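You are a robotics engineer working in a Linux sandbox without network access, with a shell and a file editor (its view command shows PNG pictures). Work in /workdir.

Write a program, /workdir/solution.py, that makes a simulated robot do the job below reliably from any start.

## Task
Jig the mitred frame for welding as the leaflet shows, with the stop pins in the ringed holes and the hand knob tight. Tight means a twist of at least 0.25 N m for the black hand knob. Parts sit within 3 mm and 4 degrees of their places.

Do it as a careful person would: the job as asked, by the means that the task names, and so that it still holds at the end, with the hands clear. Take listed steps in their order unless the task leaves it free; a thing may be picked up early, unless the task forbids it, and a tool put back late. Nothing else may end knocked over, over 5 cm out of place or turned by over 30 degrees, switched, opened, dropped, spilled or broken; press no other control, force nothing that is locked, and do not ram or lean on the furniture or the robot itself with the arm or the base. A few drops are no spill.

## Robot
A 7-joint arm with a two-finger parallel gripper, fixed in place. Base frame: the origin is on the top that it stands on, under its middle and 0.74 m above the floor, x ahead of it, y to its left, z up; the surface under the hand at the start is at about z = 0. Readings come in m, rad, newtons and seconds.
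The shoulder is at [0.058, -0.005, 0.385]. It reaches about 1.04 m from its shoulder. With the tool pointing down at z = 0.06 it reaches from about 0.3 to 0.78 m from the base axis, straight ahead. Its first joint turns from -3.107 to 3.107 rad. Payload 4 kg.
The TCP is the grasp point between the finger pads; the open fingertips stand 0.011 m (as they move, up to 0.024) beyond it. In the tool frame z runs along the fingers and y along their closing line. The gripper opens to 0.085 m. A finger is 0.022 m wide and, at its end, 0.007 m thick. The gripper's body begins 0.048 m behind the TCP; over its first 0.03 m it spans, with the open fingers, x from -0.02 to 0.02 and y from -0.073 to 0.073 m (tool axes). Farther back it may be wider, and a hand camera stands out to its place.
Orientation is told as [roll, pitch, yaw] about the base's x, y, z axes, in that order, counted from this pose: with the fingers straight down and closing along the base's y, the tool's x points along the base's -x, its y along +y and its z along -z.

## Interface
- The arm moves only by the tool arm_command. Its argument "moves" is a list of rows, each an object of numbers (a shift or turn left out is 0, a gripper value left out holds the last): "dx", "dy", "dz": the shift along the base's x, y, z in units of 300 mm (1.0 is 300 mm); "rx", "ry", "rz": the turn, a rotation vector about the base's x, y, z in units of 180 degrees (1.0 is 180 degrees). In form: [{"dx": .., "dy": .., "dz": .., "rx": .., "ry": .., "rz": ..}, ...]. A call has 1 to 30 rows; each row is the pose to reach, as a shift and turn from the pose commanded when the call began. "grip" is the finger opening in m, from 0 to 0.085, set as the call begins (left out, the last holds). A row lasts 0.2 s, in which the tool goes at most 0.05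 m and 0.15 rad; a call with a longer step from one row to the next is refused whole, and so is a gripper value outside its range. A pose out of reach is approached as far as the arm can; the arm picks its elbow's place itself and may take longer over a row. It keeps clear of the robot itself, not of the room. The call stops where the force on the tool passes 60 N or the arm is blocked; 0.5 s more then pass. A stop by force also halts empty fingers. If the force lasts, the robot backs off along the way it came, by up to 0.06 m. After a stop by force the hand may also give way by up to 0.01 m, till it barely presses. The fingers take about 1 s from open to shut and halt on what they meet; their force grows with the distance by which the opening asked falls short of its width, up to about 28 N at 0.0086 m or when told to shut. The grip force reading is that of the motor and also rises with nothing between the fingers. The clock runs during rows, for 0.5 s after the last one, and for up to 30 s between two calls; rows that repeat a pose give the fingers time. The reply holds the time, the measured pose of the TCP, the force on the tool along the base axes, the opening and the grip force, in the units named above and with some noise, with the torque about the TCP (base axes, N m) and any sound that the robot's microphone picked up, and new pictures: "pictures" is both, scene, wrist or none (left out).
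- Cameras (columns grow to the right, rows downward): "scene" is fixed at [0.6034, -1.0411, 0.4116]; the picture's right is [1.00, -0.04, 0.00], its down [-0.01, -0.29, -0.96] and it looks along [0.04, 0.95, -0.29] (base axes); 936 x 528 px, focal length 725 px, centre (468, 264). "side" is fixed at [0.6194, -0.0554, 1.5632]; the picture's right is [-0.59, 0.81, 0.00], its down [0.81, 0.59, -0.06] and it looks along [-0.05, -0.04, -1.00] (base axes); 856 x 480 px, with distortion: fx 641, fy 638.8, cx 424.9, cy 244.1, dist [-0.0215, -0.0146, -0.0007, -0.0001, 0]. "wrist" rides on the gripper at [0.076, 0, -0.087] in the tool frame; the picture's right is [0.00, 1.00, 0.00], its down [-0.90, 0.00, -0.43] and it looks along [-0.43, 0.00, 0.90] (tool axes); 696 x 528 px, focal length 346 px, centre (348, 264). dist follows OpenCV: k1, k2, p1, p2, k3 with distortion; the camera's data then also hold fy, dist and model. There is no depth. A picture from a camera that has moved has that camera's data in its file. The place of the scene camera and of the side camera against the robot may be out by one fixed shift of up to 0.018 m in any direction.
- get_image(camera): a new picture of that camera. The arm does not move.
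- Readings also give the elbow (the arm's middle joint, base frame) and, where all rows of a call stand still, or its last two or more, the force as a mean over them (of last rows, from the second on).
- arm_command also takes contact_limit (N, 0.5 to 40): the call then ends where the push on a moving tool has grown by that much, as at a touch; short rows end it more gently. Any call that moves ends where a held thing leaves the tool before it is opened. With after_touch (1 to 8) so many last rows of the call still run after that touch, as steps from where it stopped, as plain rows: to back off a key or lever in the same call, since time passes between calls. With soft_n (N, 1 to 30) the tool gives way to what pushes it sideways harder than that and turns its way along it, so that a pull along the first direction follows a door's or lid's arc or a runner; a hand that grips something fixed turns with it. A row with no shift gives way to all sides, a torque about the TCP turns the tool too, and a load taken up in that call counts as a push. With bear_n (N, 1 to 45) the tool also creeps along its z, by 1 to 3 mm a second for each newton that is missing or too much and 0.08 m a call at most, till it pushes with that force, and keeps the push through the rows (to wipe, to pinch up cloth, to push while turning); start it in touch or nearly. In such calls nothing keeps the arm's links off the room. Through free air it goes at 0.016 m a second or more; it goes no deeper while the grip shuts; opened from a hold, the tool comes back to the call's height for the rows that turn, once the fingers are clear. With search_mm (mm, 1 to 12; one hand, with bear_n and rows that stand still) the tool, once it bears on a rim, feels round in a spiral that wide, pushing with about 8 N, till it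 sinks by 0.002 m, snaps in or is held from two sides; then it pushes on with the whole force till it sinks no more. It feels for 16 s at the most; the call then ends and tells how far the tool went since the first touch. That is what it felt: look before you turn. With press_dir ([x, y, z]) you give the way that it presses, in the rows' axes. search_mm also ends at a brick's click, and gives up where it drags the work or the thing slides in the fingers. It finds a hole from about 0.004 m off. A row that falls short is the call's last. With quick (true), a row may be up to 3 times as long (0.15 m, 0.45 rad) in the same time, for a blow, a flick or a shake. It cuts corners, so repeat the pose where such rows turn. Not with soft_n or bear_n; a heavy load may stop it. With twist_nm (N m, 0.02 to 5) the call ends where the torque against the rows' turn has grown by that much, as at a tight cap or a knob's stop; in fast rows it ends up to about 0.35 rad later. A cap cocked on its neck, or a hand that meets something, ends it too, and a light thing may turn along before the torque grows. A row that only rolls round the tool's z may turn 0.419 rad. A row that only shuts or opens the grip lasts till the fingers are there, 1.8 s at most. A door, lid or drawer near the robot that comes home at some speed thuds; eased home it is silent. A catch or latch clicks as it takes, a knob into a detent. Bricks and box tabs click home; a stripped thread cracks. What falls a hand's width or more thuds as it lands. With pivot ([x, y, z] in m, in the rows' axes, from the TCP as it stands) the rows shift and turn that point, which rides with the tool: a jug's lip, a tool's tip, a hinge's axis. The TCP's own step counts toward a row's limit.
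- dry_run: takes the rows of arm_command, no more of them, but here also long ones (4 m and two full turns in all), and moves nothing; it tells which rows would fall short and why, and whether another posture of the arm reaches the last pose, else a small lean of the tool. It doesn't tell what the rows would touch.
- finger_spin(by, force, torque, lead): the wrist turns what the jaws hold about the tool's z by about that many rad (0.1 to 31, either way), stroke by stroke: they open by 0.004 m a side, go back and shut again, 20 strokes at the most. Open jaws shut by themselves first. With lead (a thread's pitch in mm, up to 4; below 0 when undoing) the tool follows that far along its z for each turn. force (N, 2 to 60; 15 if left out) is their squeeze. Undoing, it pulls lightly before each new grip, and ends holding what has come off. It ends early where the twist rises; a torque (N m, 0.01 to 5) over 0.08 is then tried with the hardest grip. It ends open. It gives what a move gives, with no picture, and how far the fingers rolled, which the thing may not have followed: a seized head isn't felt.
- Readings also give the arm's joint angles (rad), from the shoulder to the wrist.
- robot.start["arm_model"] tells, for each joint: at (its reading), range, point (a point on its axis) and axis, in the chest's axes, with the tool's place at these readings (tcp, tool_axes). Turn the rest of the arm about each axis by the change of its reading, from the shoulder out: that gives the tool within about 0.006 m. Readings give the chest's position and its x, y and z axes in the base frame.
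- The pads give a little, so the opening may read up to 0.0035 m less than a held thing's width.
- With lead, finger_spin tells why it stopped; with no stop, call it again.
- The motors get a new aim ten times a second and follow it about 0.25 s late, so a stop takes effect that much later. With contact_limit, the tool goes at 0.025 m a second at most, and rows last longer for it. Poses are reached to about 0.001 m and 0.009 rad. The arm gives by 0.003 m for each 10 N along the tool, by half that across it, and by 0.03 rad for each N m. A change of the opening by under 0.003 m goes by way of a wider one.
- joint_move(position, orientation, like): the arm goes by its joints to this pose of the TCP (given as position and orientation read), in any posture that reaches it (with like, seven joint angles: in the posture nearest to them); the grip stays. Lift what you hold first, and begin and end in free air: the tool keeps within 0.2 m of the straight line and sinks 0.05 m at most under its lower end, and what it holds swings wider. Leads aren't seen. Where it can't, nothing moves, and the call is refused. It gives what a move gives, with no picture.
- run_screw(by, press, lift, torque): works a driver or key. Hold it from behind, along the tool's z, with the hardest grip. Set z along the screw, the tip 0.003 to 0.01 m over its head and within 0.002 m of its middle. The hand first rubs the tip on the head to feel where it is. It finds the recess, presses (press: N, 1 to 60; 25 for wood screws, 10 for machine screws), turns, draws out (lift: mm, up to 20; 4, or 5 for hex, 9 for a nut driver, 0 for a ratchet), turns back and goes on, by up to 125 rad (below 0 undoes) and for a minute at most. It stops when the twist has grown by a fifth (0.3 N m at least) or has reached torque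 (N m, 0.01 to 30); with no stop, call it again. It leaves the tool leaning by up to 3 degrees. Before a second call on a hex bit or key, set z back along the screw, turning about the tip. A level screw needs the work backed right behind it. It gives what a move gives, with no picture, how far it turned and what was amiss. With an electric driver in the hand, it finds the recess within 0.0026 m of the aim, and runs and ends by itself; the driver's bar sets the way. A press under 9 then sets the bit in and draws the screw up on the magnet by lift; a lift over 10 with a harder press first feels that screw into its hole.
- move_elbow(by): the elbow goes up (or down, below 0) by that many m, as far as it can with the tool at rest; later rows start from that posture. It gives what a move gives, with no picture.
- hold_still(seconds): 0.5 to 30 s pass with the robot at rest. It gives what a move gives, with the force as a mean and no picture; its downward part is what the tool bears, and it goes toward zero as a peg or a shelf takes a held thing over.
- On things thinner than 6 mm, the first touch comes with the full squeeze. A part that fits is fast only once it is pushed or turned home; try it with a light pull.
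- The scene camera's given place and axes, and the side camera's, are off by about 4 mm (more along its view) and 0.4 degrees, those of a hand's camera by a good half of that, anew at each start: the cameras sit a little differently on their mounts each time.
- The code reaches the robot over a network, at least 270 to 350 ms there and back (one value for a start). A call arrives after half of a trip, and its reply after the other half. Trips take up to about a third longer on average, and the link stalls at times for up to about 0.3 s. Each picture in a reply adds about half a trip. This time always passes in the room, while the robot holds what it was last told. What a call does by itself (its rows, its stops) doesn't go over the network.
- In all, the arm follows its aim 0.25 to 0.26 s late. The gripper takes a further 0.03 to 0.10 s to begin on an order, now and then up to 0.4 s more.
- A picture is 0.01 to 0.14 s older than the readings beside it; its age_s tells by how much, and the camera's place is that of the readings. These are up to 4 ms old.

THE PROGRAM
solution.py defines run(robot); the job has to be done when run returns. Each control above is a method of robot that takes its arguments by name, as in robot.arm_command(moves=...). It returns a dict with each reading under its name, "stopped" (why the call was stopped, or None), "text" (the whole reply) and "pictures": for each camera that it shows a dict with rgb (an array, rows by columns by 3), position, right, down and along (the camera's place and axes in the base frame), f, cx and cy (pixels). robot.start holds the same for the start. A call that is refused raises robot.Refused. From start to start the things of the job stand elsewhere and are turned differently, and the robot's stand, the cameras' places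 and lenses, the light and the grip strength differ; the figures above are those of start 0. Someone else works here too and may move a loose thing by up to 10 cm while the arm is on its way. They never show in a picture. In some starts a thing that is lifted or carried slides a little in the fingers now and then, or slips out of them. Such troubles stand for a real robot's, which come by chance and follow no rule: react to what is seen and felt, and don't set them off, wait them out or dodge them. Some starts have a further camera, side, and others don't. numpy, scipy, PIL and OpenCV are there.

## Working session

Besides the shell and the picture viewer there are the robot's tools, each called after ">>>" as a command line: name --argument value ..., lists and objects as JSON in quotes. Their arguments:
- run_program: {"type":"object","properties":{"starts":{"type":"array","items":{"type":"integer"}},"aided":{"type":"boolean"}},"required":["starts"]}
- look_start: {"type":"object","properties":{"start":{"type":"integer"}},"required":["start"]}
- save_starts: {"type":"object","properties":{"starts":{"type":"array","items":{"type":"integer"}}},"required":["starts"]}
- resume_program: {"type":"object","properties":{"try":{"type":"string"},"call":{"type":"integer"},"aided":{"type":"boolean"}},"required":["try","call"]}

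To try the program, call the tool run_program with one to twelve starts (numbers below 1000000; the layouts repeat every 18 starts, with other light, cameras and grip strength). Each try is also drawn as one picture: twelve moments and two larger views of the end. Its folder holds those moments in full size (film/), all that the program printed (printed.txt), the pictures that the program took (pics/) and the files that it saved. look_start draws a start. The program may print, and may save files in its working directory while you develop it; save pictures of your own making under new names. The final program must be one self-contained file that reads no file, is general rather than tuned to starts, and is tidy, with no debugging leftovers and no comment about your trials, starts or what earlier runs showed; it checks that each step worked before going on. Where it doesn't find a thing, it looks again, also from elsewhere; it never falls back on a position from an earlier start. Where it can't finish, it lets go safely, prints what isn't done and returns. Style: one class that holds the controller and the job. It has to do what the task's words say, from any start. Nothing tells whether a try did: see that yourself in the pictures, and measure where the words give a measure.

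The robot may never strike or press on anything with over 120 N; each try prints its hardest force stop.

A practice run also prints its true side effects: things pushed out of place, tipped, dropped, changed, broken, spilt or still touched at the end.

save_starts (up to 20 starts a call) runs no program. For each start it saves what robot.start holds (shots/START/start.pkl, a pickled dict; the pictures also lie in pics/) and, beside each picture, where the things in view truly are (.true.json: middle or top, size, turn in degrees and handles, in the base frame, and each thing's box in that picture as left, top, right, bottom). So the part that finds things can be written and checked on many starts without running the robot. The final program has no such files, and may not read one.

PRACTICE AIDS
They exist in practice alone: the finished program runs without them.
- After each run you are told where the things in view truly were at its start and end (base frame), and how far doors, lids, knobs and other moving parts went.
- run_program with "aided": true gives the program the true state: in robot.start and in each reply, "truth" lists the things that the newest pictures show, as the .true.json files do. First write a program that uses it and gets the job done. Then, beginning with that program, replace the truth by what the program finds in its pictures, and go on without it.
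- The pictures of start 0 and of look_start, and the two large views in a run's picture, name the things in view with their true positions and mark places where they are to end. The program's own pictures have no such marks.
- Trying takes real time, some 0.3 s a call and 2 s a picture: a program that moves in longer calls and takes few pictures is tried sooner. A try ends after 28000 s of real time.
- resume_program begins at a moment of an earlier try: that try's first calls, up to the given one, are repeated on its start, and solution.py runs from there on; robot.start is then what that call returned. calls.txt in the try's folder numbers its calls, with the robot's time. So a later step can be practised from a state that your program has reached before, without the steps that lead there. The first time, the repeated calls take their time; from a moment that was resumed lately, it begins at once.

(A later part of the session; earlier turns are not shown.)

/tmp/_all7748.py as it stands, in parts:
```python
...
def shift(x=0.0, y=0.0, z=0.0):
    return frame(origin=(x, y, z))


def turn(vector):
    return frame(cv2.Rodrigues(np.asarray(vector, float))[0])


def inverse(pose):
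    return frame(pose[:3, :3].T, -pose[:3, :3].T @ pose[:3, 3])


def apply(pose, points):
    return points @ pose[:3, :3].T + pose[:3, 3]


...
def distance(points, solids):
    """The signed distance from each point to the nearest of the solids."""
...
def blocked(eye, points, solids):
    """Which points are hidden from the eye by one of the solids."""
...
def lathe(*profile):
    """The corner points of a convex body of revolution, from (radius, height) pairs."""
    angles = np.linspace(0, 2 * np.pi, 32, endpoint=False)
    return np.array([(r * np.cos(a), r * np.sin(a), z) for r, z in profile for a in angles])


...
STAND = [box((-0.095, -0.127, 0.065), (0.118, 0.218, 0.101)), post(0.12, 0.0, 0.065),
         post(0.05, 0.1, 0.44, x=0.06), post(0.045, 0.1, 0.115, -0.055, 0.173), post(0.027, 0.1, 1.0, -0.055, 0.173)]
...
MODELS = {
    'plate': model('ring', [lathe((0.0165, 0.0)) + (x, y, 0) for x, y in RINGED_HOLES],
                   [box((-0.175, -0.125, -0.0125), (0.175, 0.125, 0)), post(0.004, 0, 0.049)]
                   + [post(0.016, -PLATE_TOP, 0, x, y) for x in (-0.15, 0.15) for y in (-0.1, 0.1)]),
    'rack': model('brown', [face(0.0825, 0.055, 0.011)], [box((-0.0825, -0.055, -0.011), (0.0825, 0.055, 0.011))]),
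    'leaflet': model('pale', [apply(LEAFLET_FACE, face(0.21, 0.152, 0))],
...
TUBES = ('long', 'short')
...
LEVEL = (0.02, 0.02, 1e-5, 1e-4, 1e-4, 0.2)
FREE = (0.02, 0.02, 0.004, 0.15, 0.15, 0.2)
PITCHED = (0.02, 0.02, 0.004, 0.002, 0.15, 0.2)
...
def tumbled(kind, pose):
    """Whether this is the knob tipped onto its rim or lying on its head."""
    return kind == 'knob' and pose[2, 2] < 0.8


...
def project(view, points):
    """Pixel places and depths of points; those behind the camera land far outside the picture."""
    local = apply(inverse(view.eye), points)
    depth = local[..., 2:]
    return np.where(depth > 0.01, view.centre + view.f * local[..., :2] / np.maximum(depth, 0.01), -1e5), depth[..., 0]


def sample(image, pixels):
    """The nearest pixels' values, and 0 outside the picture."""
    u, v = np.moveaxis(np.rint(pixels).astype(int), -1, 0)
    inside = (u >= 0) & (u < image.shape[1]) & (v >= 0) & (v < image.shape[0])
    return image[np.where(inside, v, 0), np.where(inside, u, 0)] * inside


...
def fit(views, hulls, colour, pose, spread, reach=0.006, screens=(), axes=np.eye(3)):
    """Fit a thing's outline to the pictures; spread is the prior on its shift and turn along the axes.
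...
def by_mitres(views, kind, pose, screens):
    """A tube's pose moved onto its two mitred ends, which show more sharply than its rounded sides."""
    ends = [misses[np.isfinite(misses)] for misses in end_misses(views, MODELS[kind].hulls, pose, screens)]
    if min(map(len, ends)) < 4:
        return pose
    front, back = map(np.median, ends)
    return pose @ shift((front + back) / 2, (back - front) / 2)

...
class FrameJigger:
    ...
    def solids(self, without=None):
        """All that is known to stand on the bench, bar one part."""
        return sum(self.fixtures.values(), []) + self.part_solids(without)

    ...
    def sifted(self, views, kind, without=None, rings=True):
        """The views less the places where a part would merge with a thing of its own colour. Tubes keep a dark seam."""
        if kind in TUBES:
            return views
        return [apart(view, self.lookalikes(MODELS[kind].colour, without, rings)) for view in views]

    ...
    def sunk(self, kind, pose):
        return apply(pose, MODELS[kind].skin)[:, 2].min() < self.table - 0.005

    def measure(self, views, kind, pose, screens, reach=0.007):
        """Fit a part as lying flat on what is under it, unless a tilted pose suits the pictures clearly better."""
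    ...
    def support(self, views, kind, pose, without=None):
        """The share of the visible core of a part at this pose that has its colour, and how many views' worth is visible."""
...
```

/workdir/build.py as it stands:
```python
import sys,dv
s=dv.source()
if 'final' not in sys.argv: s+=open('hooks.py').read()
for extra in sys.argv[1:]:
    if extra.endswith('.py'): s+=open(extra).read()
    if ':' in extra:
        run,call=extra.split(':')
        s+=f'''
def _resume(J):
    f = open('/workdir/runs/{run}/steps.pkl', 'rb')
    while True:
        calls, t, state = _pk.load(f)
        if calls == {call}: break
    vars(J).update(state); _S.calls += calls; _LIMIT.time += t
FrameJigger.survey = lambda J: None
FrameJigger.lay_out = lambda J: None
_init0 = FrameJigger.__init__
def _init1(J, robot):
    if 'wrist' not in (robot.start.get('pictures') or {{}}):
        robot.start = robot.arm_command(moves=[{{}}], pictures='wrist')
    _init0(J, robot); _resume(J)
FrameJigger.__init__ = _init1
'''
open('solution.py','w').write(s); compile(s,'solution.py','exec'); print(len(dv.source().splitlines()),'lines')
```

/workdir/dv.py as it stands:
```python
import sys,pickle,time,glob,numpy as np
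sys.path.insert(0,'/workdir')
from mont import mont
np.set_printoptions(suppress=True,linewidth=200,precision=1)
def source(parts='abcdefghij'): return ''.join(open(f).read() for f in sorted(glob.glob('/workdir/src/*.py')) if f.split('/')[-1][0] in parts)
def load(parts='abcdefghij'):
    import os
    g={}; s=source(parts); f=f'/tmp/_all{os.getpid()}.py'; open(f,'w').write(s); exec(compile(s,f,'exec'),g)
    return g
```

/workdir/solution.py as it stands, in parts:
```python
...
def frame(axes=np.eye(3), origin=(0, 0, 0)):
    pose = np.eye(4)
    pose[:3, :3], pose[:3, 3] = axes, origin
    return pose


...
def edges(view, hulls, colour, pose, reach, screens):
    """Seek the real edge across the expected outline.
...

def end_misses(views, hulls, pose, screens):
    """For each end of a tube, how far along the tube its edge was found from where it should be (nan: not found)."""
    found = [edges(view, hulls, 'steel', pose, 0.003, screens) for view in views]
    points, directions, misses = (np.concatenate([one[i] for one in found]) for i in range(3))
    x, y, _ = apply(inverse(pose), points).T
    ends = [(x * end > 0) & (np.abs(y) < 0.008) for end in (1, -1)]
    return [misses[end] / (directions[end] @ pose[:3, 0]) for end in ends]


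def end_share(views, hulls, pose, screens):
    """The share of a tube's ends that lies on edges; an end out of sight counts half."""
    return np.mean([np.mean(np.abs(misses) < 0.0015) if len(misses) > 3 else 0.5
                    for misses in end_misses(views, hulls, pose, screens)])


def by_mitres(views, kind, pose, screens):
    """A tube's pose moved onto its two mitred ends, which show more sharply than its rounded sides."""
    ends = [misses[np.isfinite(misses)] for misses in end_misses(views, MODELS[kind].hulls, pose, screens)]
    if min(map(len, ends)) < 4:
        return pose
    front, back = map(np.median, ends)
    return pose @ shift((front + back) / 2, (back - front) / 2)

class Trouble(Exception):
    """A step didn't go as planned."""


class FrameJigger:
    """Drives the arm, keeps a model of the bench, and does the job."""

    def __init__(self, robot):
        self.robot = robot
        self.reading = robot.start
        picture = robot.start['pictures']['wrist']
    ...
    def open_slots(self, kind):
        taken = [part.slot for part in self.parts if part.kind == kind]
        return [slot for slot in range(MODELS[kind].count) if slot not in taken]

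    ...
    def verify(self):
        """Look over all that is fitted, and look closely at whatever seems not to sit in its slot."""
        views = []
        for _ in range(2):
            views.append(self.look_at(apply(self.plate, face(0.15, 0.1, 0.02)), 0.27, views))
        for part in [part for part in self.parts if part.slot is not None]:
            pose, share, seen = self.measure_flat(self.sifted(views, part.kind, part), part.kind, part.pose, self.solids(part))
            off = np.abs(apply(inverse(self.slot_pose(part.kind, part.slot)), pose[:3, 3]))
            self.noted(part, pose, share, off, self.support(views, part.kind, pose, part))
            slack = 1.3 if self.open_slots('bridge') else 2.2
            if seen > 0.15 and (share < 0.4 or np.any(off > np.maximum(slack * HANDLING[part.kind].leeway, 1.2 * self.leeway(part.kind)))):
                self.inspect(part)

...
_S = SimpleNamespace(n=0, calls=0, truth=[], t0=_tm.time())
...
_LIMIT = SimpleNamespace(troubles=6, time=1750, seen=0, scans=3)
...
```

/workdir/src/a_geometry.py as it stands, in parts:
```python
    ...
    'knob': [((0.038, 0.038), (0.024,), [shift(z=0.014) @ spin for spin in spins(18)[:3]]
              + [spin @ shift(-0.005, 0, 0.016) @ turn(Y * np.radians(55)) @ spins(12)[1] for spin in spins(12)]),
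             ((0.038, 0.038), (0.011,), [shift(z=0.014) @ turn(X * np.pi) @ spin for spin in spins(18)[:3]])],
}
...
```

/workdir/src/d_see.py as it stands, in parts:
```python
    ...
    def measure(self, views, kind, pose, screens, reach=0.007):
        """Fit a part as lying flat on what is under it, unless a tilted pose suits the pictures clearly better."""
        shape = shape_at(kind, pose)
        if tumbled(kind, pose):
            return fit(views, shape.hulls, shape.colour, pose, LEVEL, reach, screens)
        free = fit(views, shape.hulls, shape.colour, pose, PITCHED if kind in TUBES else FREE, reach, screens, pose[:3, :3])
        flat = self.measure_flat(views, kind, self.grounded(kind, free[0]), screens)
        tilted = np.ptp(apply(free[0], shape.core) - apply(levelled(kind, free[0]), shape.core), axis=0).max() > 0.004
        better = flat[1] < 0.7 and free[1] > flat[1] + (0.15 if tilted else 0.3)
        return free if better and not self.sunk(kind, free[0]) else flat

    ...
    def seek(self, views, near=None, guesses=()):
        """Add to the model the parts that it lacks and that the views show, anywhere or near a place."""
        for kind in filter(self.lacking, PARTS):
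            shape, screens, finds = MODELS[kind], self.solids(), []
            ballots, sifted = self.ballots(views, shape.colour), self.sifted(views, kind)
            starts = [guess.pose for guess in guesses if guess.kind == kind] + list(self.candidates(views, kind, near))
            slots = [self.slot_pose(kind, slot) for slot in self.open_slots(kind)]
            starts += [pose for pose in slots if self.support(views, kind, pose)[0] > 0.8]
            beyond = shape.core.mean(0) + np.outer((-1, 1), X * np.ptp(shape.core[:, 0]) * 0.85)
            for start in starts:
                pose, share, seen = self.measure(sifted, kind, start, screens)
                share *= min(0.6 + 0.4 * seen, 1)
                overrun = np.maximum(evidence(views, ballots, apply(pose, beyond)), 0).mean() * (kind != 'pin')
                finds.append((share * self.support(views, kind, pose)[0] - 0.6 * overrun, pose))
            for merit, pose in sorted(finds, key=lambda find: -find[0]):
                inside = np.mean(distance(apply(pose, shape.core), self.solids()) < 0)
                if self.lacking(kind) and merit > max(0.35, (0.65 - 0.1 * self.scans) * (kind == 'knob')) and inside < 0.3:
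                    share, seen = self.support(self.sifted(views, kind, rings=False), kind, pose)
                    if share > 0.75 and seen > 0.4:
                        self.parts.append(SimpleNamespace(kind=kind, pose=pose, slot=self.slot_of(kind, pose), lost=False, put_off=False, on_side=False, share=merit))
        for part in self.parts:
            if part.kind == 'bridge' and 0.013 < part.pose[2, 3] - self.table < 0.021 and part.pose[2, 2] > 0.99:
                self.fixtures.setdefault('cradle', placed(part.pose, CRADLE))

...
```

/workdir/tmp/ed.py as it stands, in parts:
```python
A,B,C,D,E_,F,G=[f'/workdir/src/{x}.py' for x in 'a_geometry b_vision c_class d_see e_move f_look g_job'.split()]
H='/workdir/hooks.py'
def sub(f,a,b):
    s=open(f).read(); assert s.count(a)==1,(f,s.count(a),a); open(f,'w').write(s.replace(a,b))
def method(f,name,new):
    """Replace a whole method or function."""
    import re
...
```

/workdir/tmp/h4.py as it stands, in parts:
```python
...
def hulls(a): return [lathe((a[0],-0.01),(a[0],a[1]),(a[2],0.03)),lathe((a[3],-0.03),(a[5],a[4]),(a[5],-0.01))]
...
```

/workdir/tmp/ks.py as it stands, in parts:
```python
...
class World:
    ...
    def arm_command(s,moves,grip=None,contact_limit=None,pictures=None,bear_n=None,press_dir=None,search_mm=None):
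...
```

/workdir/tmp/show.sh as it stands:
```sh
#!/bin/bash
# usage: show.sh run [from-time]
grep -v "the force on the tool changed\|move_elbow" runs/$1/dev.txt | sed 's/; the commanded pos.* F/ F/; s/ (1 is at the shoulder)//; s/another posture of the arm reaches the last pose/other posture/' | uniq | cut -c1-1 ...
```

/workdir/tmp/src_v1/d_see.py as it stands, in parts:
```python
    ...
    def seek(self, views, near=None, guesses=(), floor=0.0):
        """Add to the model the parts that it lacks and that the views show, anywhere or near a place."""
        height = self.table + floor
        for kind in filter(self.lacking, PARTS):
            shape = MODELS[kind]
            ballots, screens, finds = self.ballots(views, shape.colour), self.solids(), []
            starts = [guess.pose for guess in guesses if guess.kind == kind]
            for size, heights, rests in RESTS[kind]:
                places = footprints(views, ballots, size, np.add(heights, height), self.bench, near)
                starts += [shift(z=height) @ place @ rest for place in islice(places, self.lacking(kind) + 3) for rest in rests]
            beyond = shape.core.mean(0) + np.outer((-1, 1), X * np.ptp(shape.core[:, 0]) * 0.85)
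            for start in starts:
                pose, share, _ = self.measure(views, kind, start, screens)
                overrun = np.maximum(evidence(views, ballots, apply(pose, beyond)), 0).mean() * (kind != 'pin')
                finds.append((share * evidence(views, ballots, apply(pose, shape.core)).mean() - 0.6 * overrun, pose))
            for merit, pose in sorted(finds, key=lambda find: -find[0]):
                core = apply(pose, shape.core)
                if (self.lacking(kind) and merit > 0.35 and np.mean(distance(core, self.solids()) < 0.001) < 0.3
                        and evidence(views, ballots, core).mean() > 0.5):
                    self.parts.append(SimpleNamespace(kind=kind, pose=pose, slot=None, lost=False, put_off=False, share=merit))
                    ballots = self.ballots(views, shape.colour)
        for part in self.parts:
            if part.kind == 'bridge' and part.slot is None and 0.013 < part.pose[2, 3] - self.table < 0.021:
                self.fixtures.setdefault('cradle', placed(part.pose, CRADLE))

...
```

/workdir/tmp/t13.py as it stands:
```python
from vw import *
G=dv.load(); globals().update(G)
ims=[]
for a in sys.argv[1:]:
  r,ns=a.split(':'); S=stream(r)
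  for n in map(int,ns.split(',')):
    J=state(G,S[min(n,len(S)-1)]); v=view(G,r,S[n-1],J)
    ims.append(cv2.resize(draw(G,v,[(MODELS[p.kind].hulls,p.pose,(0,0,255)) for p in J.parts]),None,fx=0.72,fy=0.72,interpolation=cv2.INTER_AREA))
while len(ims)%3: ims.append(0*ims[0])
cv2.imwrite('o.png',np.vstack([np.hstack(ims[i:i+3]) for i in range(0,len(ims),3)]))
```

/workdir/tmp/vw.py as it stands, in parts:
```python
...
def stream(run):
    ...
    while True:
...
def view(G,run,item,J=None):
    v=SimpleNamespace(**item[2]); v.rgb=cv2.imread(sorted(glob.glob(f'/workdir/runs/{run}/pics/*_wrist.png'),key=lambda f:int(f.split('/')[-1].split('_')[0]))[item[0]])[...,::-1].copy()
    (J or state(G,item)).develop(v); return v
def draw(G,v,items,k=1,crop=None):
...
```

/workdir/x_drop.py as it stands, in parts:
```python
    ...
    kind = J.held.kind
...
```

```bash
cd /workdir/tmp; cat > t24.py <<'E'
from vw import *
G=dv.load(); globals().update(G)
cv2.setNumThreads(1)
np.set_printoptions(suppress=True,precision=1,linewidth=200)
D=pickle.load(open('tubes.pkl','rb'))
def new(views, kind, pose, screens, cap, sy, sx, th):
    offsets, ys, drops = np.arange(-0.008, 0.0081, 0.00025), np.linspace(-0.007, 0.007, 8)[:, None], np.zeros((2, 61))
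    for (row, end), view in product(enumerate((1, -1)), views):
        xs = end * (MODELS[kind].hulls[0][:, 0].max() - 0.0113 + ys + offsets)
        points = apply(pose, np.stack(np.broadcast_arrays(xs, ys, 0.0123), -1))
        pixels = project(view, points)[0]
        seen = sample(view.clear, pixels).all(1) & ~blocked(view.eye[:3, 3], points[:, 24], screens)
        level = np.log(20 + map_coordinates(view.rgb[..., 1], (pixels[..., 1], pixels[..., 0]), np.float32, order=1))
        drops[row] += np.sum((level[:, :-4] - level[:, 4:])[seen], 0) / 8
    drops = np.maximum(drops - th, 0); drops /= drops.max(1, keepdims=True) + cap
    front, back = np.meshgrid(offsets[2:-2], offsets[2:-2], indexing='ij')
    x, y = (front - back) / 2, -(front + back) / 2
    best = np.argmax(drops[0][:, None] + drops[1] - (y / sy) ** 2 - (x / sx) ** 2)
    return pose @ shift(x.flat[best], y.flat[best])
F=[]
for r,n,what,kind,pose,V,scr,c,butted in D:
    p=fit(V,MODELS[kind].hulls,'steel',pose,LEVEL,0.005,scr)[0]
    F.append((p,p@shift(apply(inverse(p),pose[:3,3])[0]) if butted else p,by_mitres(V,kind,p,scr)))
np.set_printoptions(precision=2)
def stats(P,name):
    R=np.array([(d[8],*((p[:3,3]-d[7])@p[:3,:3]*1000)[:2]) for d,p in zip(D,P) if (d[0],d[1])!=('013_start21',83)])
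    print(name,*[f"| rms {np.sqrt((R[R[:,0]==b,1:]**2).mean(0))} max {np.abs(R[R[:,0]==b,1:]).max(0)}" for b in (0,1)])
stats([f[2] for f in F],'old')
for k,cap,sy,sx,th in product((0,1),(0.1,0.3),(0.003,0.005),(0.015,),(0.03,0.08)):
    stats([new(d[5],d[3],f[k],d[6],cap,sy,sx,th) for d,f in zip(D,F)],(k,cap,sy,sx,th))
E
python3 t24.py
```

```text
old | rms [0.64 0.55] max [1.69 1.44] | rms [1.32 0.76] max [6.41 3.53]
(0, 0.1, 0.003, 0.015, 0.03) | rms [0.69 0.5 ] max [2.47 1.38] | rms [0.65 0.69] max [1.86 2.3 ]
(0, 0.1, 0.003, 0.015, 0.08) | rms [0.71 0.51] max [2.59 1.38] | rms [0.95 0.71] max [5.74 2.3 ]
(0, 0.1, 0.005, 0.015, 0.03) | rms [0.68 0.53] max [2.47 1.38] | rms [0.93 0.95] max [3.61 4.42]
(0, 0.1, 0.005, 0.015, 0.08) | rms [0.7  0.52] max [2.59 1.38] | rms [0.8  0.81] max [3.61 3.04]
(0, 0.3, 0.003, 0.015, 0.03) | rms [0.7  0.49] max [2.47 1.26] | rms [0.74 0.67] max [1.89 2.3 ]
(0, 0.3, 0.003, 0.015, 0.08) | rms [0.71 0.49] max [2.59 1.38] | rms [0.79 0.67] max [2.29 2.3 ]
(0, 0.3, 0.005, 0.015, 0.03) | rms [0.69 0.52] max [2.47 1.38] | rms [0.63 0.71] max [1.86 2.3 ]
(0, 0.3, 0.005, 0.015, 0.08) | rms [0.7  0.51] max [2.59 1.38] | rms [0.75 0.7 ] max [2.01 2.3 ]
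(1, 0.1, 0.003, 0.015, 0.03) | rms [0.69 0.5 ] max [2.47 1.38] | rms [0.64 0.67] max [1.78 2.3 ]
(1, 0.1, 0.003, 0.015, 0.08) | rms [0.71 0.51] max [2.59 1.38] | rms [0.74 0.69] max [1.9 2.3]
(1, 0.1, 0.005, 0.015, 0.03) | rms [0.68 0.53] max [2.47 1.38] | rms [0.66 0.73] max [2.48 2.17]
(1, 0.1, 0.005, 0.015, 0.08) | rms [0.7  0.52] max [2.59 1.38] | rms [0.67 0.7 ] max [2.01 2.17]
(1, 0.3, 0.003, 0.015, 0.03) | rms [0.7  0.49] max [2.47 1.26] | rms [0.76 0.68] max [2.15 2.3 ]
(1, 0.3, 0.003, 0.015, 0.08) | rms [0.71 0.49] max [2.59 1.38] | rms [0.79 0.66] max [2.15 2.3 ]
(1, 0.3, 0.005, 0.015, 0.03) | rms [0.69 0.52] max [2.47 1.38] | rms [0.61 0.7 ] max [1.9  2.17]
(1, 0.3, 0.005, 0.015, 0.08) | rms [0.7  0.51] max [2.59 1.38] | rms [0.68 0.69] max [2.01 2.17]
```

```bash
cd /workdir/tmp; cat > e1.py <<'E'
from ed import *
method(B,'end_misses','')
method(B,'end_share','''
def end_share(views, hulls, pose, screens):
    """The share of a tube's two ends that lies on edges; an end out of sight counts half."""
    found = [edges(view, hulls, 'steel', pose, 0.003, screens) for view in views]
    points, directions, misses = (np.concatenate([one[i] for one in found]) for i in range(3))
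    x, y, _ = apply(inverse(pose), points).T
    sharp = np.abs(misses) < 0.0015 * np.abs(directions @ pose[:3, 0])
    ends = [sharp[(x * end > 0) & (np.abs(y) < 0.008)] for end in (1, -1)]
    return np.mean([end.mean() if len(end) > 3 else 0.5 for end in ends])
''')
method(B,'by_mitres','''
def by_mitres(views, kind, pose, screens):
    """A tube's pose moved onto its mitred ends, which show sharply even as the thin seams of the closed frame."""
    offsets, ys, drops = np.linspace(-0.008, 0.008, 65), np.linspace(-0.007, 0.007, 8)[:, None], np.zeros((2, 61))
    for (row, end), view in product(enumerate((1, -1)), views):
        xs = end * (MODELS[kind].hulls[0][:, 0].max() - 0.0113 + ys + offsets)
        points = apply(pose, np.stack(np.broadcast_arrays(xs, ys, 0.0123), -1))
        pixels = project(view, points)[0]
        seen = sample(view.clear, pixels).all(1) & ~blocked(view.eye[:3, 3], points[:, 24], screens)
        light = np.log(20 + map_coordinates(view.rgb[..., 1], (pixels[..., 1], pixels[..., 0]), np.float32, order=1))
        drops[row] += np.sum((light[:, :-4] - light[:, 4:])[seen], 0) / len(ys)
    drops = np.maximum(drops - 0.03, 0)
    drops /= drops.max(1, keepdims=True) + 0.2
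    front, back = np.meshgrid(offsets[2:-2], offsets[2:-2], indexing='ij')
    x, y = (front - back) / 2, -(front + back) / 2
    best = np.argmax(drops[0][:, None] + drops[1] - (x / 0.015) ** 2 - (y / 0.004) ** 2)
    return pose @ shift(x.flat[best], y.flat[best])
''')
sub(G,"slack = 1.3 if self.open_slots('bridge') else 2.2","slack = 1.3 if self.open_slots('bridge') else 1.8")
s=open('../build.py').read()
i=s.index("        s+=f'''"); j=s.index("open('solution.py'")
s=s[:i]+'''        s+=f"""
_init0 = FrameJigger.__init__
def _init1(J, robot):
    if robot.start['time_s'] < 1: return _init0(J, robot)
    if 'wrist' not in (robot.start.get('pictures') or {{}}):
        robot.start = robot.arm_command(moves=[{{}}], pictures='wrist')
    _init0(J, robot)
    f = open('/workdir/runs/{run}/steps.pkl', 'rb')
    while True:
        calls, t, state = _pk.load(f)
        if calls == {call}: break
    vars(J).update(state); _S.calls += calls; _LIMIT.time += t
    FrameJigger.survey = FrameJigger.lay_out = lambda J: None
    globals().get('_DROP', {{}}).update(long=0, short=0, bridge=0)
FrameJigger.__init__ = _init1
"""
'''+s[j:]
open('../build.py','w').write(s)
E
python3 e1.py; cat > t24.py <<'E'
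from vw import *
G=dv.load(); globals().update(G)
D=pickle.load(open('tubes.pkl','rb')); np.set_printoptions(precision=2)
P=[by_mitres(V,kind,fit(V,MODELS[kind].hulls,'steel',pose,LEVEL,0.005,scr)[0],scr) for r,n,what,kind,pose,V,scr,c,butted in D]
R=np.array([(d[8],*((p[:3,3]-d[7])@p[:3,:3]*1000)[:2]) for d,p in zip(D,P) if (d[0],d[1])!=('013_start21',83)])
print(*[f"| rms {np.sqrt((R[R[:,0]==b,1:]**2).mean(0))} max {np.abs(R[R[:,0]==b,1:]).max(0)}" for b in (0,1)])
E
python3 t24.py; python3 t15.py 017_start42 020_start37 | cut -c1-150; cd ..; sed -n 503,508p runs/020_start56/calls.txt | cut -c1-200; head -3 runs/020_start56/calls.txt | cut -c1-200;  python3 -c "
import pickle
f=open('runs/020_start56/steps.pkl','rb')
import sys
while True:
    try: c,t,s=pickle.load(f); print((c,t),end='')
    except EOFError: break"
```

```text
| rms [0.69 0.51] max [2.47 1.38] | rms [0.63 0.71] max [1.86 2.3 ]
017_start42 16 long q0.84 ends [] flat err [ 1.2 -0.8 -0.4] pitch 0 true tilt 0 [0.0, 0.025]  0.5s
017_start42 19 long q0.78 ends [] flat err [-0.4  1.1 -0.4] pitch 0 true tilt 0 [0.0, 0.025]  0.6s
017_start42 22 long q0.49 ends [0.23] SIDE err [-1.7 -1.  -0.4] pitch 0 true tilt 90 [0.0, 0.025] [np.float64(0.74), np.float64(0.9)] 7.3s
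017_start42 25 long q0.67 ends [] flat err [-0.4  0.5 -0.4] pitch 0 true tilt 180 [0.0, 0.025]  0.6s
017_start42 28 long q0.47 ends [0.24] SIDE err [-1.2 -1.4 -0.4] pitch 0 true tilt 90 [0.0, 0.025] [np.float64(0.72), np.float64(0.81)] 6.6s
017_start42 31 long q0.61 ends [] flat err [ 0.2  1.2 -0.4] pitch 0 true tilt 180 [0.0, 0.025]  0.5s
020_start37 42 long q0.71 ends [] flat err [0.2 0.9 0.2] pitch 0 true tilt 0 [0.0, 0.025]  0.6s
020_start37 45 long q0.80 ends [0.07] SIDE err [-25.2  -0.5   0.2] pitch 0 true tilt 90 [0.042, 0.067] [np.float64(1.01), np.float64(1.26)] 8.0s
020_start37 47 long q0.79 ends [0.12] SIDE err [22.9 -0.3  0.2] pitch 0 true tilt 90 [0.042, 0.067] [np.float64(1.02), np.float64(1.17)] 8.3s
020_start37 50 long q0.93 ends [] flat err [-1.   0.   0.2] pitch 0 true tilt 180 [0.042, 0.067]  1.1s
020_start37 53 long q0.91 ends [] flat err [-0.4 -0.8  0.2] pitch 0 true tilt 0 [0.042, 0.067]  0.8s
020_start37 55 long q0.85 ends [] flat err [-0.4 -0.4  0.2] pitch 0 true tilt 0 [0.042, 0.067]  0.9s
020_start37 59 long q0.80 ends [] flat err [-0.4  0.5  0.2] pitch 0 true tilt 0 [0.0, 0.025]  0.5s
020_start37 62 long q0.86 ends [] flat err [-1.1  0.2  0.2] pitch 0 true tilt 0 [0.0, 0.025]  0.6s
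020_start37 66 long q0.92 ends [] flat err [ 0.5 -0.3  0.2] pitch 0 true tilt 0 [0.042, 0.067]  0.9s
020_start37 72 short q0.93 ends [] flat err [-0.2  1.   0.2] pitch 0 true tilt 0 [0.0, 0.025]  0.5s
020_start37 75 short q0.84 ends [] flat err [ 1.2  0.6 -1.2] pitch 18 true tilt 161 [-0.001, 0.079]  0.5s
020_start37 77 short q0.85 ends [0.55] flat err [ 1.6 -0.6 -1.3] pitch 18 true tilt 161 [-0.001, 0.079] [np.float64(1.39), np.float64(0.83)] 5.9s
020_start37 81 short q0.65 ends [] flat err [-0.6  1.8  0.2] pitch 0 true tilt 180 [0.042, 0.067]  0.5s
020_start37 83 short q0.81 ends [] flat err [0.1 0.4 0.2] pitch 0 true tilt 0 [0.0, 0.025]  0.4s
020_start37 89 short q0.73 ends [] flat err [0.1 1.5 0.2] pitch 0 true tilt 180 [0.042, 0.067]  0.6s
020_start37 91 short q0.74 ends [] flat err [0.  1.2 0.2] pitch 0 true tilt 180 [0.042, 0.067]  0.6s
020_start37 95 short q0.73 ends [] flat err [ 0.2 -1.6  0.2] pitch 0 true tilt 180 [0.042, 0.067]  0.6s
020_start37 101 long q0.80 ends [] flat err [-0.7  0.7  0.2] pitch 0 true tilt 0 [0.042, 0.067]  0.7s
020_start37 103 short q0.69 ends [] flat err [-0.   0.7  0.2] pitch 0 true tilt 0 [0.042, 0.067]  0.6s
020_start37 105 long q0.84 ends [] flat err [-0.1  0.7  0.2] pitch 0 true tilt 0 [0.042, 0.067]  0.9s
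020_start37 111 long q0.88 ends [] flat err [0.  0.6 0.2] pitch 0 true tilt 0 [0.042, 0.067]  0.6s
020_start37 113 long q0.88 ends [] flat err [0.5 0.9 0.2] pitch 0 true tilt 0 [0.042, 0.067]  0.6s
020_start37 117 long q0.82 ends [] flat err [-0.4  0.5  0.2] pitch 0 true tilt 0 [0.042, 0.067]  0.6s
503 928.4 s arm_command
504 933.5 s arm_command
505 935.0 s arm_command
506 936.6 s arm_command
507 938.1 s arm_command
508 938.6 s dry_run
1 2.1 s move_elbow
2 3.4 s arm_command
3 5.1 s arm_command
(0, 0.0)(36, 80.5)(37, 114.2)(68, 168.9)(97, 220.1)(126, 269.2)(157, 320.5)(184, 370.2)(214, 424.3)(220, 433.9)(241, 473.4)(269, 520.9)(306, 580.9)(338, 640.4)(366, 682.2)(372, 691.0)(378, 700.7)(396, 734.7)(431, 791.3)(446, 826.0)(479, 885.4)(485, 894.0)(505, 935.0)(519, 956.9)(538, 995.7)
```

```bash
cd /workdir; python3 build.py x_drop.py 020_start56:505
```

```text
1751 lines
```

>>> resume_program --try "020_start56" --call 505 --aided true

```text
start 56: the program ran to its end; ended at 1161 s after 127 calls; force stops 0; side effects: none; picture: runs/021_start56/film.png
truly, at the start (base frame, m): stop pin middle [0.351, 0.181, 0.031], turned -34.0 degrees; stop pin middle [0.336, 0.304, 0.03], turned -32.0 degrees; stop pin middle [0.244, 0.081, 0.03], turned 51.0 degrees; stop pin middle [0.513, 0.158, 0.03], turned 132.0 degrees; stop pin middle [0.186, 0.337, 0.03], turned 43.0 degrees; stop pin middle [0.277, 0.398, 0.03], turned -72.0 degrees; long mitred tube middle [0.712, -0.259, 0.013], turned 45.0 degrees; long mitred tube middle [0.864, -0.297, 0.013], turned 6.0 degrees; short mitred tube middle [0.599, 0.073, 0.013], turned -45.0 degrees; short mitred tube middle [0.623, -0.212, 0.013], turned -121.0 degrees; red clamp bridge middle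 [0.155, 0.198, 0.017], turned -45.0 degrees; black hand knob middle [0.375, -0.139, 0.014], turned 21.0 degrees; fixture leaflet middle [0.675, 0.226, 0.133], turned -52.0 degrees
truly, at the end (base frame, m): stop pin middle [0.456, 0.146, 0.052], turned 17.0 degrees; stop pin middle [0.456, -0.138, 0.052], turned -103.0 degrees; stop pin middle [0.349, 0.11, 0.052], turned 87.0 degrees; stop pin middle [0.598, 0.004, 0.052], turned 105.0 degrees; stop pin middle [0.562, -0.102, 0.052], turned -52.0 degrees; stop pin middle [0.314, 0.003, 0.052], turned -138.0 degrees; long mitred tube middle [0.403, -0.049, 0.055], turned -45.0 degrees; long mitred tube middle [0.509, 0.057, 0.055], turned -45.0 degrees; short mitred tube middle [0.367, 0.092, 0.055], turned 45.0 degrees; short mitred tube middle [0.543, -0.085, 0.055], turned -135.0 degrees; red clamp bridge middle [0.456, 0.004, 0.072], turned -135.0 degrees; black hand knob middle [0.473, -0.082, 0.062], turned 135.0 degrees
the knob slipped from the fingers; trying again
no place to look from was found; trying again
no place to look from was found; trying again
no place to look from was found; trying again
no place to look from was found; trying again
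no place to look from was found; trying again
no place to look from was found; trying again
no place to look from was found; trying again
Giving up: a step kept going wrong.
EXC <run_path>._Abort: dev abort
```

```bash
cd /workdir; ls runs | tail -2; tmp/show.sh $(ls runs | tail -1)
```

```text
020_start56
021_start56
[ 947.6 c514 v2] inspect bridge (371.8,29.7,131.5) moved(0.0,49.8,-49.2) q0.96 err(-0.2,-0.5,0.3) tilt 90/90 dyaw -0.4 known 12
[ 958.1 c520 v4]  verify long q0.82 off(0.1,0.6,0.0) s0.97 err(-0.0,0.9,-0.2) tilt 0/180 dyaw -0.4
[ 958.1 c520 v4]  verify long q0.87 off(0.2,0.4,0.0) s1.00 err(-0.1,-0.6,-0.2) tilt 0/0 dyaw 0.1
[ 958.1 c520 v4]  verify short q0.89 off(0.7,0.5,0.0) s1.00 err(-0.5,-0.1,-0.2) tilt 0/0 dyaw -0.3
[ 958.1 c520 v4]  verify short q0.75 off(0.1,0.7,0.0) s0.96 err(0.6,0.1,-0.2) tilt 0/0 dyaw 0.3
[ 958.1 c520 v4] verified [0, 0, 0, 1, 1]
[ 967.7 c526 v6] inspect bridge (371.8,79.5,82.3) moved(-0.5,0.2,-0.0) q0.97 err(-0.6,-0.3,0.3) tilt 90/90 dyaw -0.5 known 12
[ 967.7 c526 v6]  plan bridge None err(-0.6,-0.3,0.3) tilt 90/90 dyaw -0.5
[ 967.7 c527 v6]  plan bridge lean0 roll68 grip(0.0,25.0,-0.0) open28 slide0 goal(139.9,-275.5,-26.8) err(-0.6,-0.3,0.3) tilt 90/90 dyaw -0.5
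[ 977.1 c530 v7]  plan bridge lean0 roll68 grip(0.0,25.0,0.0) open28 slide0 goal(139.9,-275.5,-26.8) err(-0.5,-0.6,0.3) tilt 90/90 dyaw -0.5
[ 988.9 c537 v7]  picked w 0.0098 T [0.01, -0.01, -0.02]
[ 999.3 c540 v8]  held saw(0.5,1.1) -1.9deg q1.00 kept err(-0.0,0.5,0.5) tilt 55/55 dyaw 0.1
[1009.4 c547 v8]  let go (139.8,-276.4,-26.6)
[1024.8 c556 v10] inspect bridge (359.4,-290.5,15.7) moved(3.6,6.0,-10.4) q0.99 err(-0.0,0.5,0.3) tilt 0/0 dyaw -0.0 known 12
[1024.8 c557 v10]  plan bridge lean0 roll13 grip(12.0,0.0,20.0) open48 slide0 goal(0.0,0.0,30.0) err(-0.0,0.5,0.3) tilt 0/0 dyaw -0.0
[1031.4 c560 v11]  plan bridge lean0 roll13 grip(12.0,0.0,20.0) open48 slide0 goal(0.0,0.0,30.0) err(-0.3,0.5,0.3) tilt 0/0 dyaw -0.1
[1041.7 c566 v11]  picked w 0.0301 T [-0.01, -0.04, 0.0]
[1048.5 c568 v12]  held saw(0.0,3.0) 0.7deg q0.75 UPDATED err(-0.2,-0.3,0.1) tilt 1/1 dyaw 0.0
[1059.3 c575 v12]  let go (0.1,-0.3,29.5)
[1065.7 c580 v13]  check bridge OK (-0.2,-0.2,-0.0) q1.00 err(-0.1,-0.5,0.3) tilt 0/0 dyaw -0.1
[1075.0 c587 v15] verified [0, 0, 0, 0, 1]
[1085.7 c593 v17] inspect knob (374.8,-138.8,14.3) moved(0.0,-0.1,-0.0) q0.92 err(-0.2,0.2,0.3) tilt 0/0 known 12
[1085.7 c594 v17]  plan knob lean0 roll44 grip(0.0,0.0,21.0) open59 slide0 goal(0.0,0.0,58.0) err(-0.2,0.2,0.3) tilt 0/0
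[1092.2 c597 v18]  plan knob lean0 roll45 grip(-0.0,0.0,21.0) open59 slide0 goal(0.0,0.0,58.0) err(-0.1,0.2,0.3) tilt 0/0
[1103.1 c603 v18]  picked w 0.043 T [0.0, 0.05, 0.01]
[1106.5 c604 v18] FORCED DROP knob (22.2,-49.2,80.0)
   TROUBLE the knob slipped from the fingers c605
[1119.8 c613 v20] inspect knob (456.0,2.6,143.3) NOT FOUND known 11
[1128.2 c616 v20]  unwound [-0.469, 0.579, -0.115, 1.819, -0.323, 0.894, 0.597]
[1160.6 c632 v28] searched; lacks []
   TROUBLE no place to look from was found c632
   TROUBLE a step kept going wrong c632
Traceback (most recent call last):
  File "solution.py", line 1824, in run
    try: _run(_Robot(robot))
         ~~~~^^^^^^^^^^^^^^^
  File "solution.py", line 1751, in run
    FrameJigger(robot).run()
    ~~~~~~~~~~~~~~~~~~~~~~^^
  File "solution.py", line 1745, in run
    self.withdraw()
    ~~~~~~~~~~~~~^^
  File "solution.py", line 1732, in withdraw
    self.recover()
    ~~~~~~~~~~~~^^
  File "solution.py", line 1782, in g
    b = before(J, *a, **k) if before else None
        ~~~~~~^^^^^^^^^^^^
  File "solution.py", line 1812, in _guard
    if _LIMIT.seen > _LIMIT.troubles or J.scans >= _LIMIT.scans or J.reading['time_s'] > _LIMIT.time: raise _Abort('dev abort')
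                                                                                                      ^^^^^^^^^^^^^^^^^^^^^^^^^
<run_path>._Abort: dev abort

real 949 cpu 31 calls 632 views 28
```

```bash
cd /workdir/tmp; ls ../runs/021_start56/pics | head -3; ls ../runs/021_start56/pics | wc -l; cat > t25.py <<'E'
from vw import *
G=dv.load(); globals().update(G)
np.set_printoptions(suppress=True,precision=3,linewidth=200)
f=open('/workdir/runs/021_start56/steps.pkl','rb')
while True:
    try: c,t,s=pickle.load(f)
    except EOFError: break
print([p for p in s['parts'] if p.kind=='knob'])
S=stream('021_start56'); print([t for t in S[19][5] if 'knob' in t['name']])
E
python3 t25.py; python3 t13.py 021_start56:19,20,21,22,23,24,25,26,27
```

```text
558_wrist.json
558_wrist.png
563_wrist.json
58
[namespace(kind='knob', pose=array([[ 0.939, -0.344,  0.   ,  0.093],
       [ 0.344,  0.939, -0.   ,  0.126],
       [-0.   ,  0.   ,  1.   ,  0.014],
       [ 0.   ,  0.   ,  0.   ,  1.   ]]), slot=None, lost=False, put_off=False, on_side=False, share=np.float64(0.5066854225922118))]
[{'name': 'black hand knob', 'centre': [0.473, -0.082, 0.062], 'size': [0.041, 0.043, 0.028], 'yaw': 135.0, 'tilt': 87, 'foot_top_z': [0.034, 0.09]}]
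```

View /workdir/tmp/o.png

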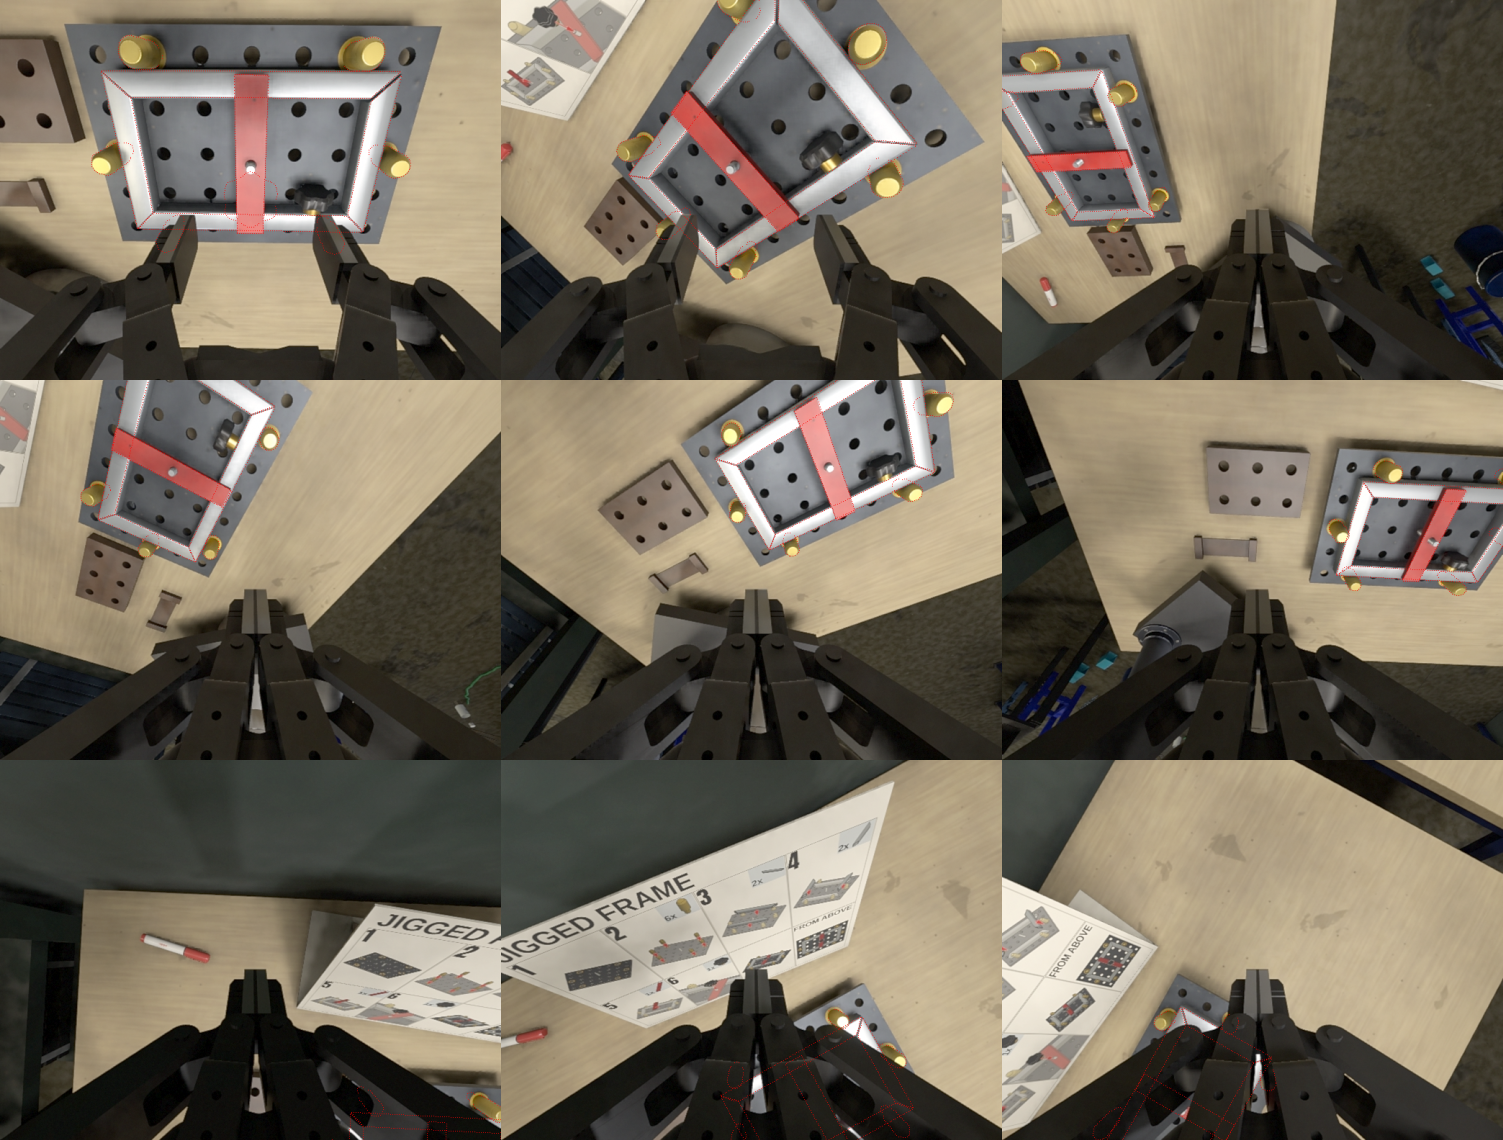

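```bash
cd /workdir/tmp; cat > e1.py <<'E'
from ed import *
sub(A,"""              + [spin @ shift(-0.005, 0, 0.016) @ turn(Y * np.radians(55)) @ spins(12)[1] for spin in spins(12)]),
""","""              + [spin @ shift(-0.005, 0, height) @ turn(Y * np.radians(tilt)) @ spins(12)[1]
                 for spin in spins(12) for tilt, height in ((55, 0.016), (90, 0.0195))]),
""")
sub(D,"""        if tumbled(kind, pose):
            return fit(views, shape.hulls, shape.colour, pose, LEVEL, reach, screens)
        free = fit(views, shape.hulls, shape.colour, pose, PITCHED if kind in TUBES else FREE, reach, screens, pose[:3, :3])
""","""        free = fit(views, shape.hulls, shape.colour, pose, PITCHED if kind in TUBES else FREE, reach, screens, pose[:3, :3])
        if tumbled(kind, pose):
            kept = fit(views, shape.hulls, shape.colour, pose, LEVEL, reach, screens)
            return free if free[1] > kept[1] + 0.15 and not self.sunk(kind, free[0]) else kept
""")
sub(D,"""                inside = np.mean(distance(apply(pose, shape.core), self.solids()) < 0)
""","""                core = apply(pose, shape.core)
                inside = np.mean((distance(core, self.solids()) < 0) | blocked(pose[:3, 3] + Z, core, STAND))
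""")
s=open('vw.py').read()
s=s.replace("""[item[0]])[...""","""[item[0]-1-len(stream_n(run))])[...""")
s+='''
import functools
@functools.lru_cache(None)
def stream_n(run): return stream(run)
'''
open('vw.py','w').write(s)
E
python3 e1.py; ls ../runs/021_start56/pics | tr '\n' ' '; ls ../runs/020_start56/pics | wc -l; ls ../runs/020_start56/pics | head -8
```

```text
558_wrist.json 558_wrist.png 563_wrist.json 563_wrist.png 567_wrist.json 567_wrist.png 570_wrist.json 570_wrist.png 573_wrist.json 573_wrist.png 576_wrist.json 576_wrist.png 579_wrist.json 579_wrist.png 582_wrist.json 582_wrist.png 594_wrist.json 594_wrist.png 607_wrist.json 607_wrist.png 610_wrist.json 610_wrist.png 613_wrist.json 613_wrist.png 623_wrist.json 623_wrist.png 635_wrist.json 635_wrist.png 639_wrist.json 639_wrist.png 642_wrist.json 642_wrist.png 645_wrist.json 645_wrist.png 648_wrist.json 648_wrist.png 651_wrist.json 651_wrist.png 666_wrist.json 666_wrist.png 669_wrist.json 669_wrist.png 674_wrist.json 674_wrist.png 676_wrist.json 676_wrist.png 678_wrist.json 678_wrist.png 680_wrist.json 680_wrist.png 682_wrist.json 682_wrist.png 684_wrist.json 684_wrist.png 686_wrist.json 686_wrist.png 688_wrist.json 688_wrist.png 224
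000_scene.json
000_scene.png
000_side.json
000_side.png
000_wrist.json
000_wrist.png
008_wrist.json
008_wrist.png
```

```bash
cd /workdir/tmp; sed -i 's/\[item\[0\]-1-len(stream_n(run))\]/[item[0]]/' vw.py; python3 t9.py 021_start56:19,20 021_start56:21-28 020_start37:135,136 020_start37:137-144 020_start37:145,146 019_start81:94,95 019_start81:89,90 018_start54:124,125 018_start54:1-14 020_start56:1-14
```

```text
start56:19,20 true 87 0.062 -> [] 57 6s | t55 q0.70 s0.85 | t90 q0.87 s0.67 | t0 q0.58 s0.91 | t180 q0.59 s0.24
start56:21-28 true 87 0.062 -> tilt90 dir39 err[-1.1  0.5 -0.2] m0.54 90 26s | t55 q0.83 s0.93 | t90 q0.78 s0.98 | t0 q0.61 s0.88 | t180 q0.47 s0.27
start37:135,136 true 55 0.058 -> [] 57 6s | t55 q0.38 s0.97 | t0 q0.30 s0.93 | t90 q0.30 s0.29 | t180 q0.36 s0.07
start37:137-144 true 55 0.058 -> tilt55 dir-9 err[-1.3  0.2  0.7] m0.83 93 30s | t55 q0.86 s0.96 | t90 q0.75 s0.99 | t0 q0.71 s0.98 | t180 q0.69 s0.16
start37:145,146 true 55 0.058 -> tilt55 dir-10 err[-1.5 -0.4  0.7] m0.65 60 7s | t55 q0.67 s0.97 | t0 q0.35 s0.95 | t90 q0.23 s0.98 | t108 q0.67 s0.23 | t180 q0.31 s0.11
start81:94,95 true 54 0.016 -> tilt55 dir-60 err[-1.1  0.7  0.3] m0.94 60 6s | t55 q0.96 s0.98 | t0 q0.63 s0.94 | t90 q0.56 s0.96 | t180 q0.57 s0.59 | t125 q0.96 s0.07
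start81:89,90 true 180 0.014 -> tilt180 dir180 err[-0.3 -1.2  0.3] m0.84 30 3s | t180 q0.86 s0.98 | t90 q0.57 s0.70 | t0 q0.54 s0.63 | t55 q0.39 s0.62
start54:124,125 true 55 0.058 -> tilt55 dir93 err[ 0.  -1.  -0.1] m0.61 60 6s | t55 q0.64 s0.96 | t0 q0.40 s0.95 | t90 q0.55 s0.59 | t106 q0.33 s0.09 | t180 q0.33 s0.07
start54:1-14 true 0 0.014 -> tilt0 dir155 err[ 1.3  0.1 -0.1] m0.91 60 27s | t0 q0.92 s0.98 | t55 q0.65 s0.93 | t90 q0.64 s0.84 | t180 q0.65 s0.71
start56:1-14 true 0 0.014 -> tilt0 dir-112 err[-0.2  0.2  0.3] m0.90 60 30s | t0 q0.91 s0.99 | t55 q0.69 s0.95 | t90 q0.45 s0.97 | t180 q0.48 s0.71
```

View /workdir/tmp/o.png

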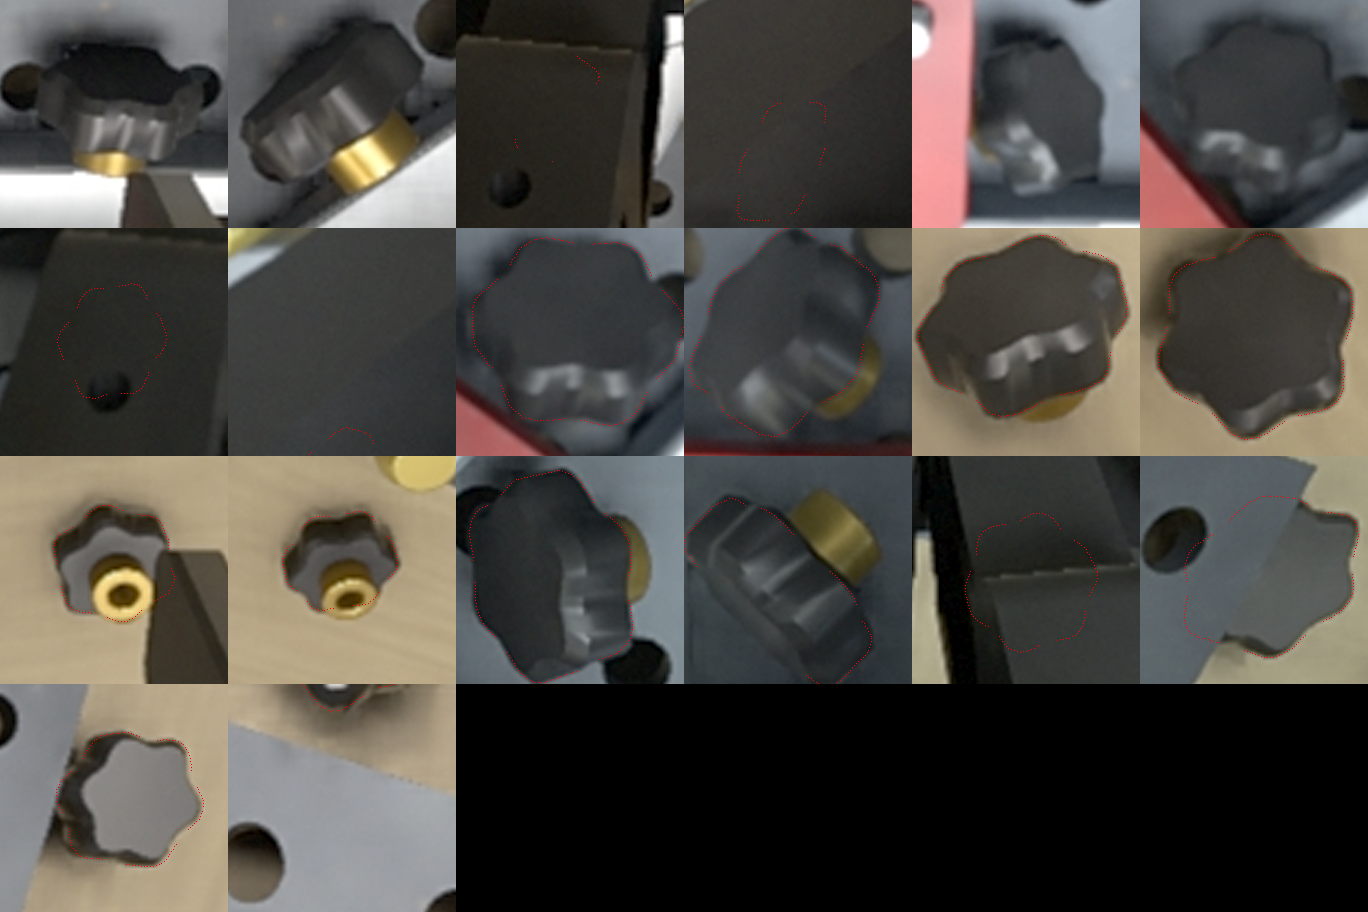

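```bash
cd /workdir/tmp; cat > t26.py <<'E'
from vw import *
G=dv.load(); globals().update(G)
np.set_printoptions(suppress=True,precision=2,linewidth=200)
r='021_start56'; S=stream(r); J=state(G,S[19]); J.parts=[p for p in J.parts if p.kind!='knob']; J.held=None
V=[view(G,r,S[k-1],J) for k in (19,20)]
P=shift(0.472,-0.0815,0.0618)@turn(Z*np.radians(40))@turn(Y*np.pi/2)@spins(12)[1]
P,q,s=J.measure(J.sifted(V,'knob'),'knob',P,J.solids()); print(P,q,s,J.support(V,'knob',P))
ims=[]
for v in V:
    print(J.support([v],'knob',P))
    row=[draw(G,v,[(MODELS['knob'].hulls,P,(0,0,255))],4,(P[:3,3],38,38))]
    for m in ('black','hub'):
        im=np.uint8(np.repeat(v.masks[m][...,None]*200,3,2))
        row.append(draw(G,SimpleNamespace(**{**vars(v),'rgb':im}),[(MODELS['knob'].hulls if m=='black' else [lathe((0.0075, -0.012), (0.0075, -0.007))],P,(0,0,255))],4,(P[:3,3],38,38)))
    ims.append(np.hstack(row))
cv2.imwrite('o.png',np.vstack(ims))
E
python3 t26.py
```

```text
[[-0.32 -0.56  0.76  0.47]
 [ 0.38  0.66  0.65 -0.08]
 [-0.87  0.5   0.    0.06]
 [ 0.    0.    0.    1.  ]] 0.481649094679147 1.6 (np.float64(0.90324449594438), 1.9976851851851851)
(np.float64(0.6470588235294118), 0.9976851851851852)
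(np.float64(0.8726851851851852), 1.0)
```

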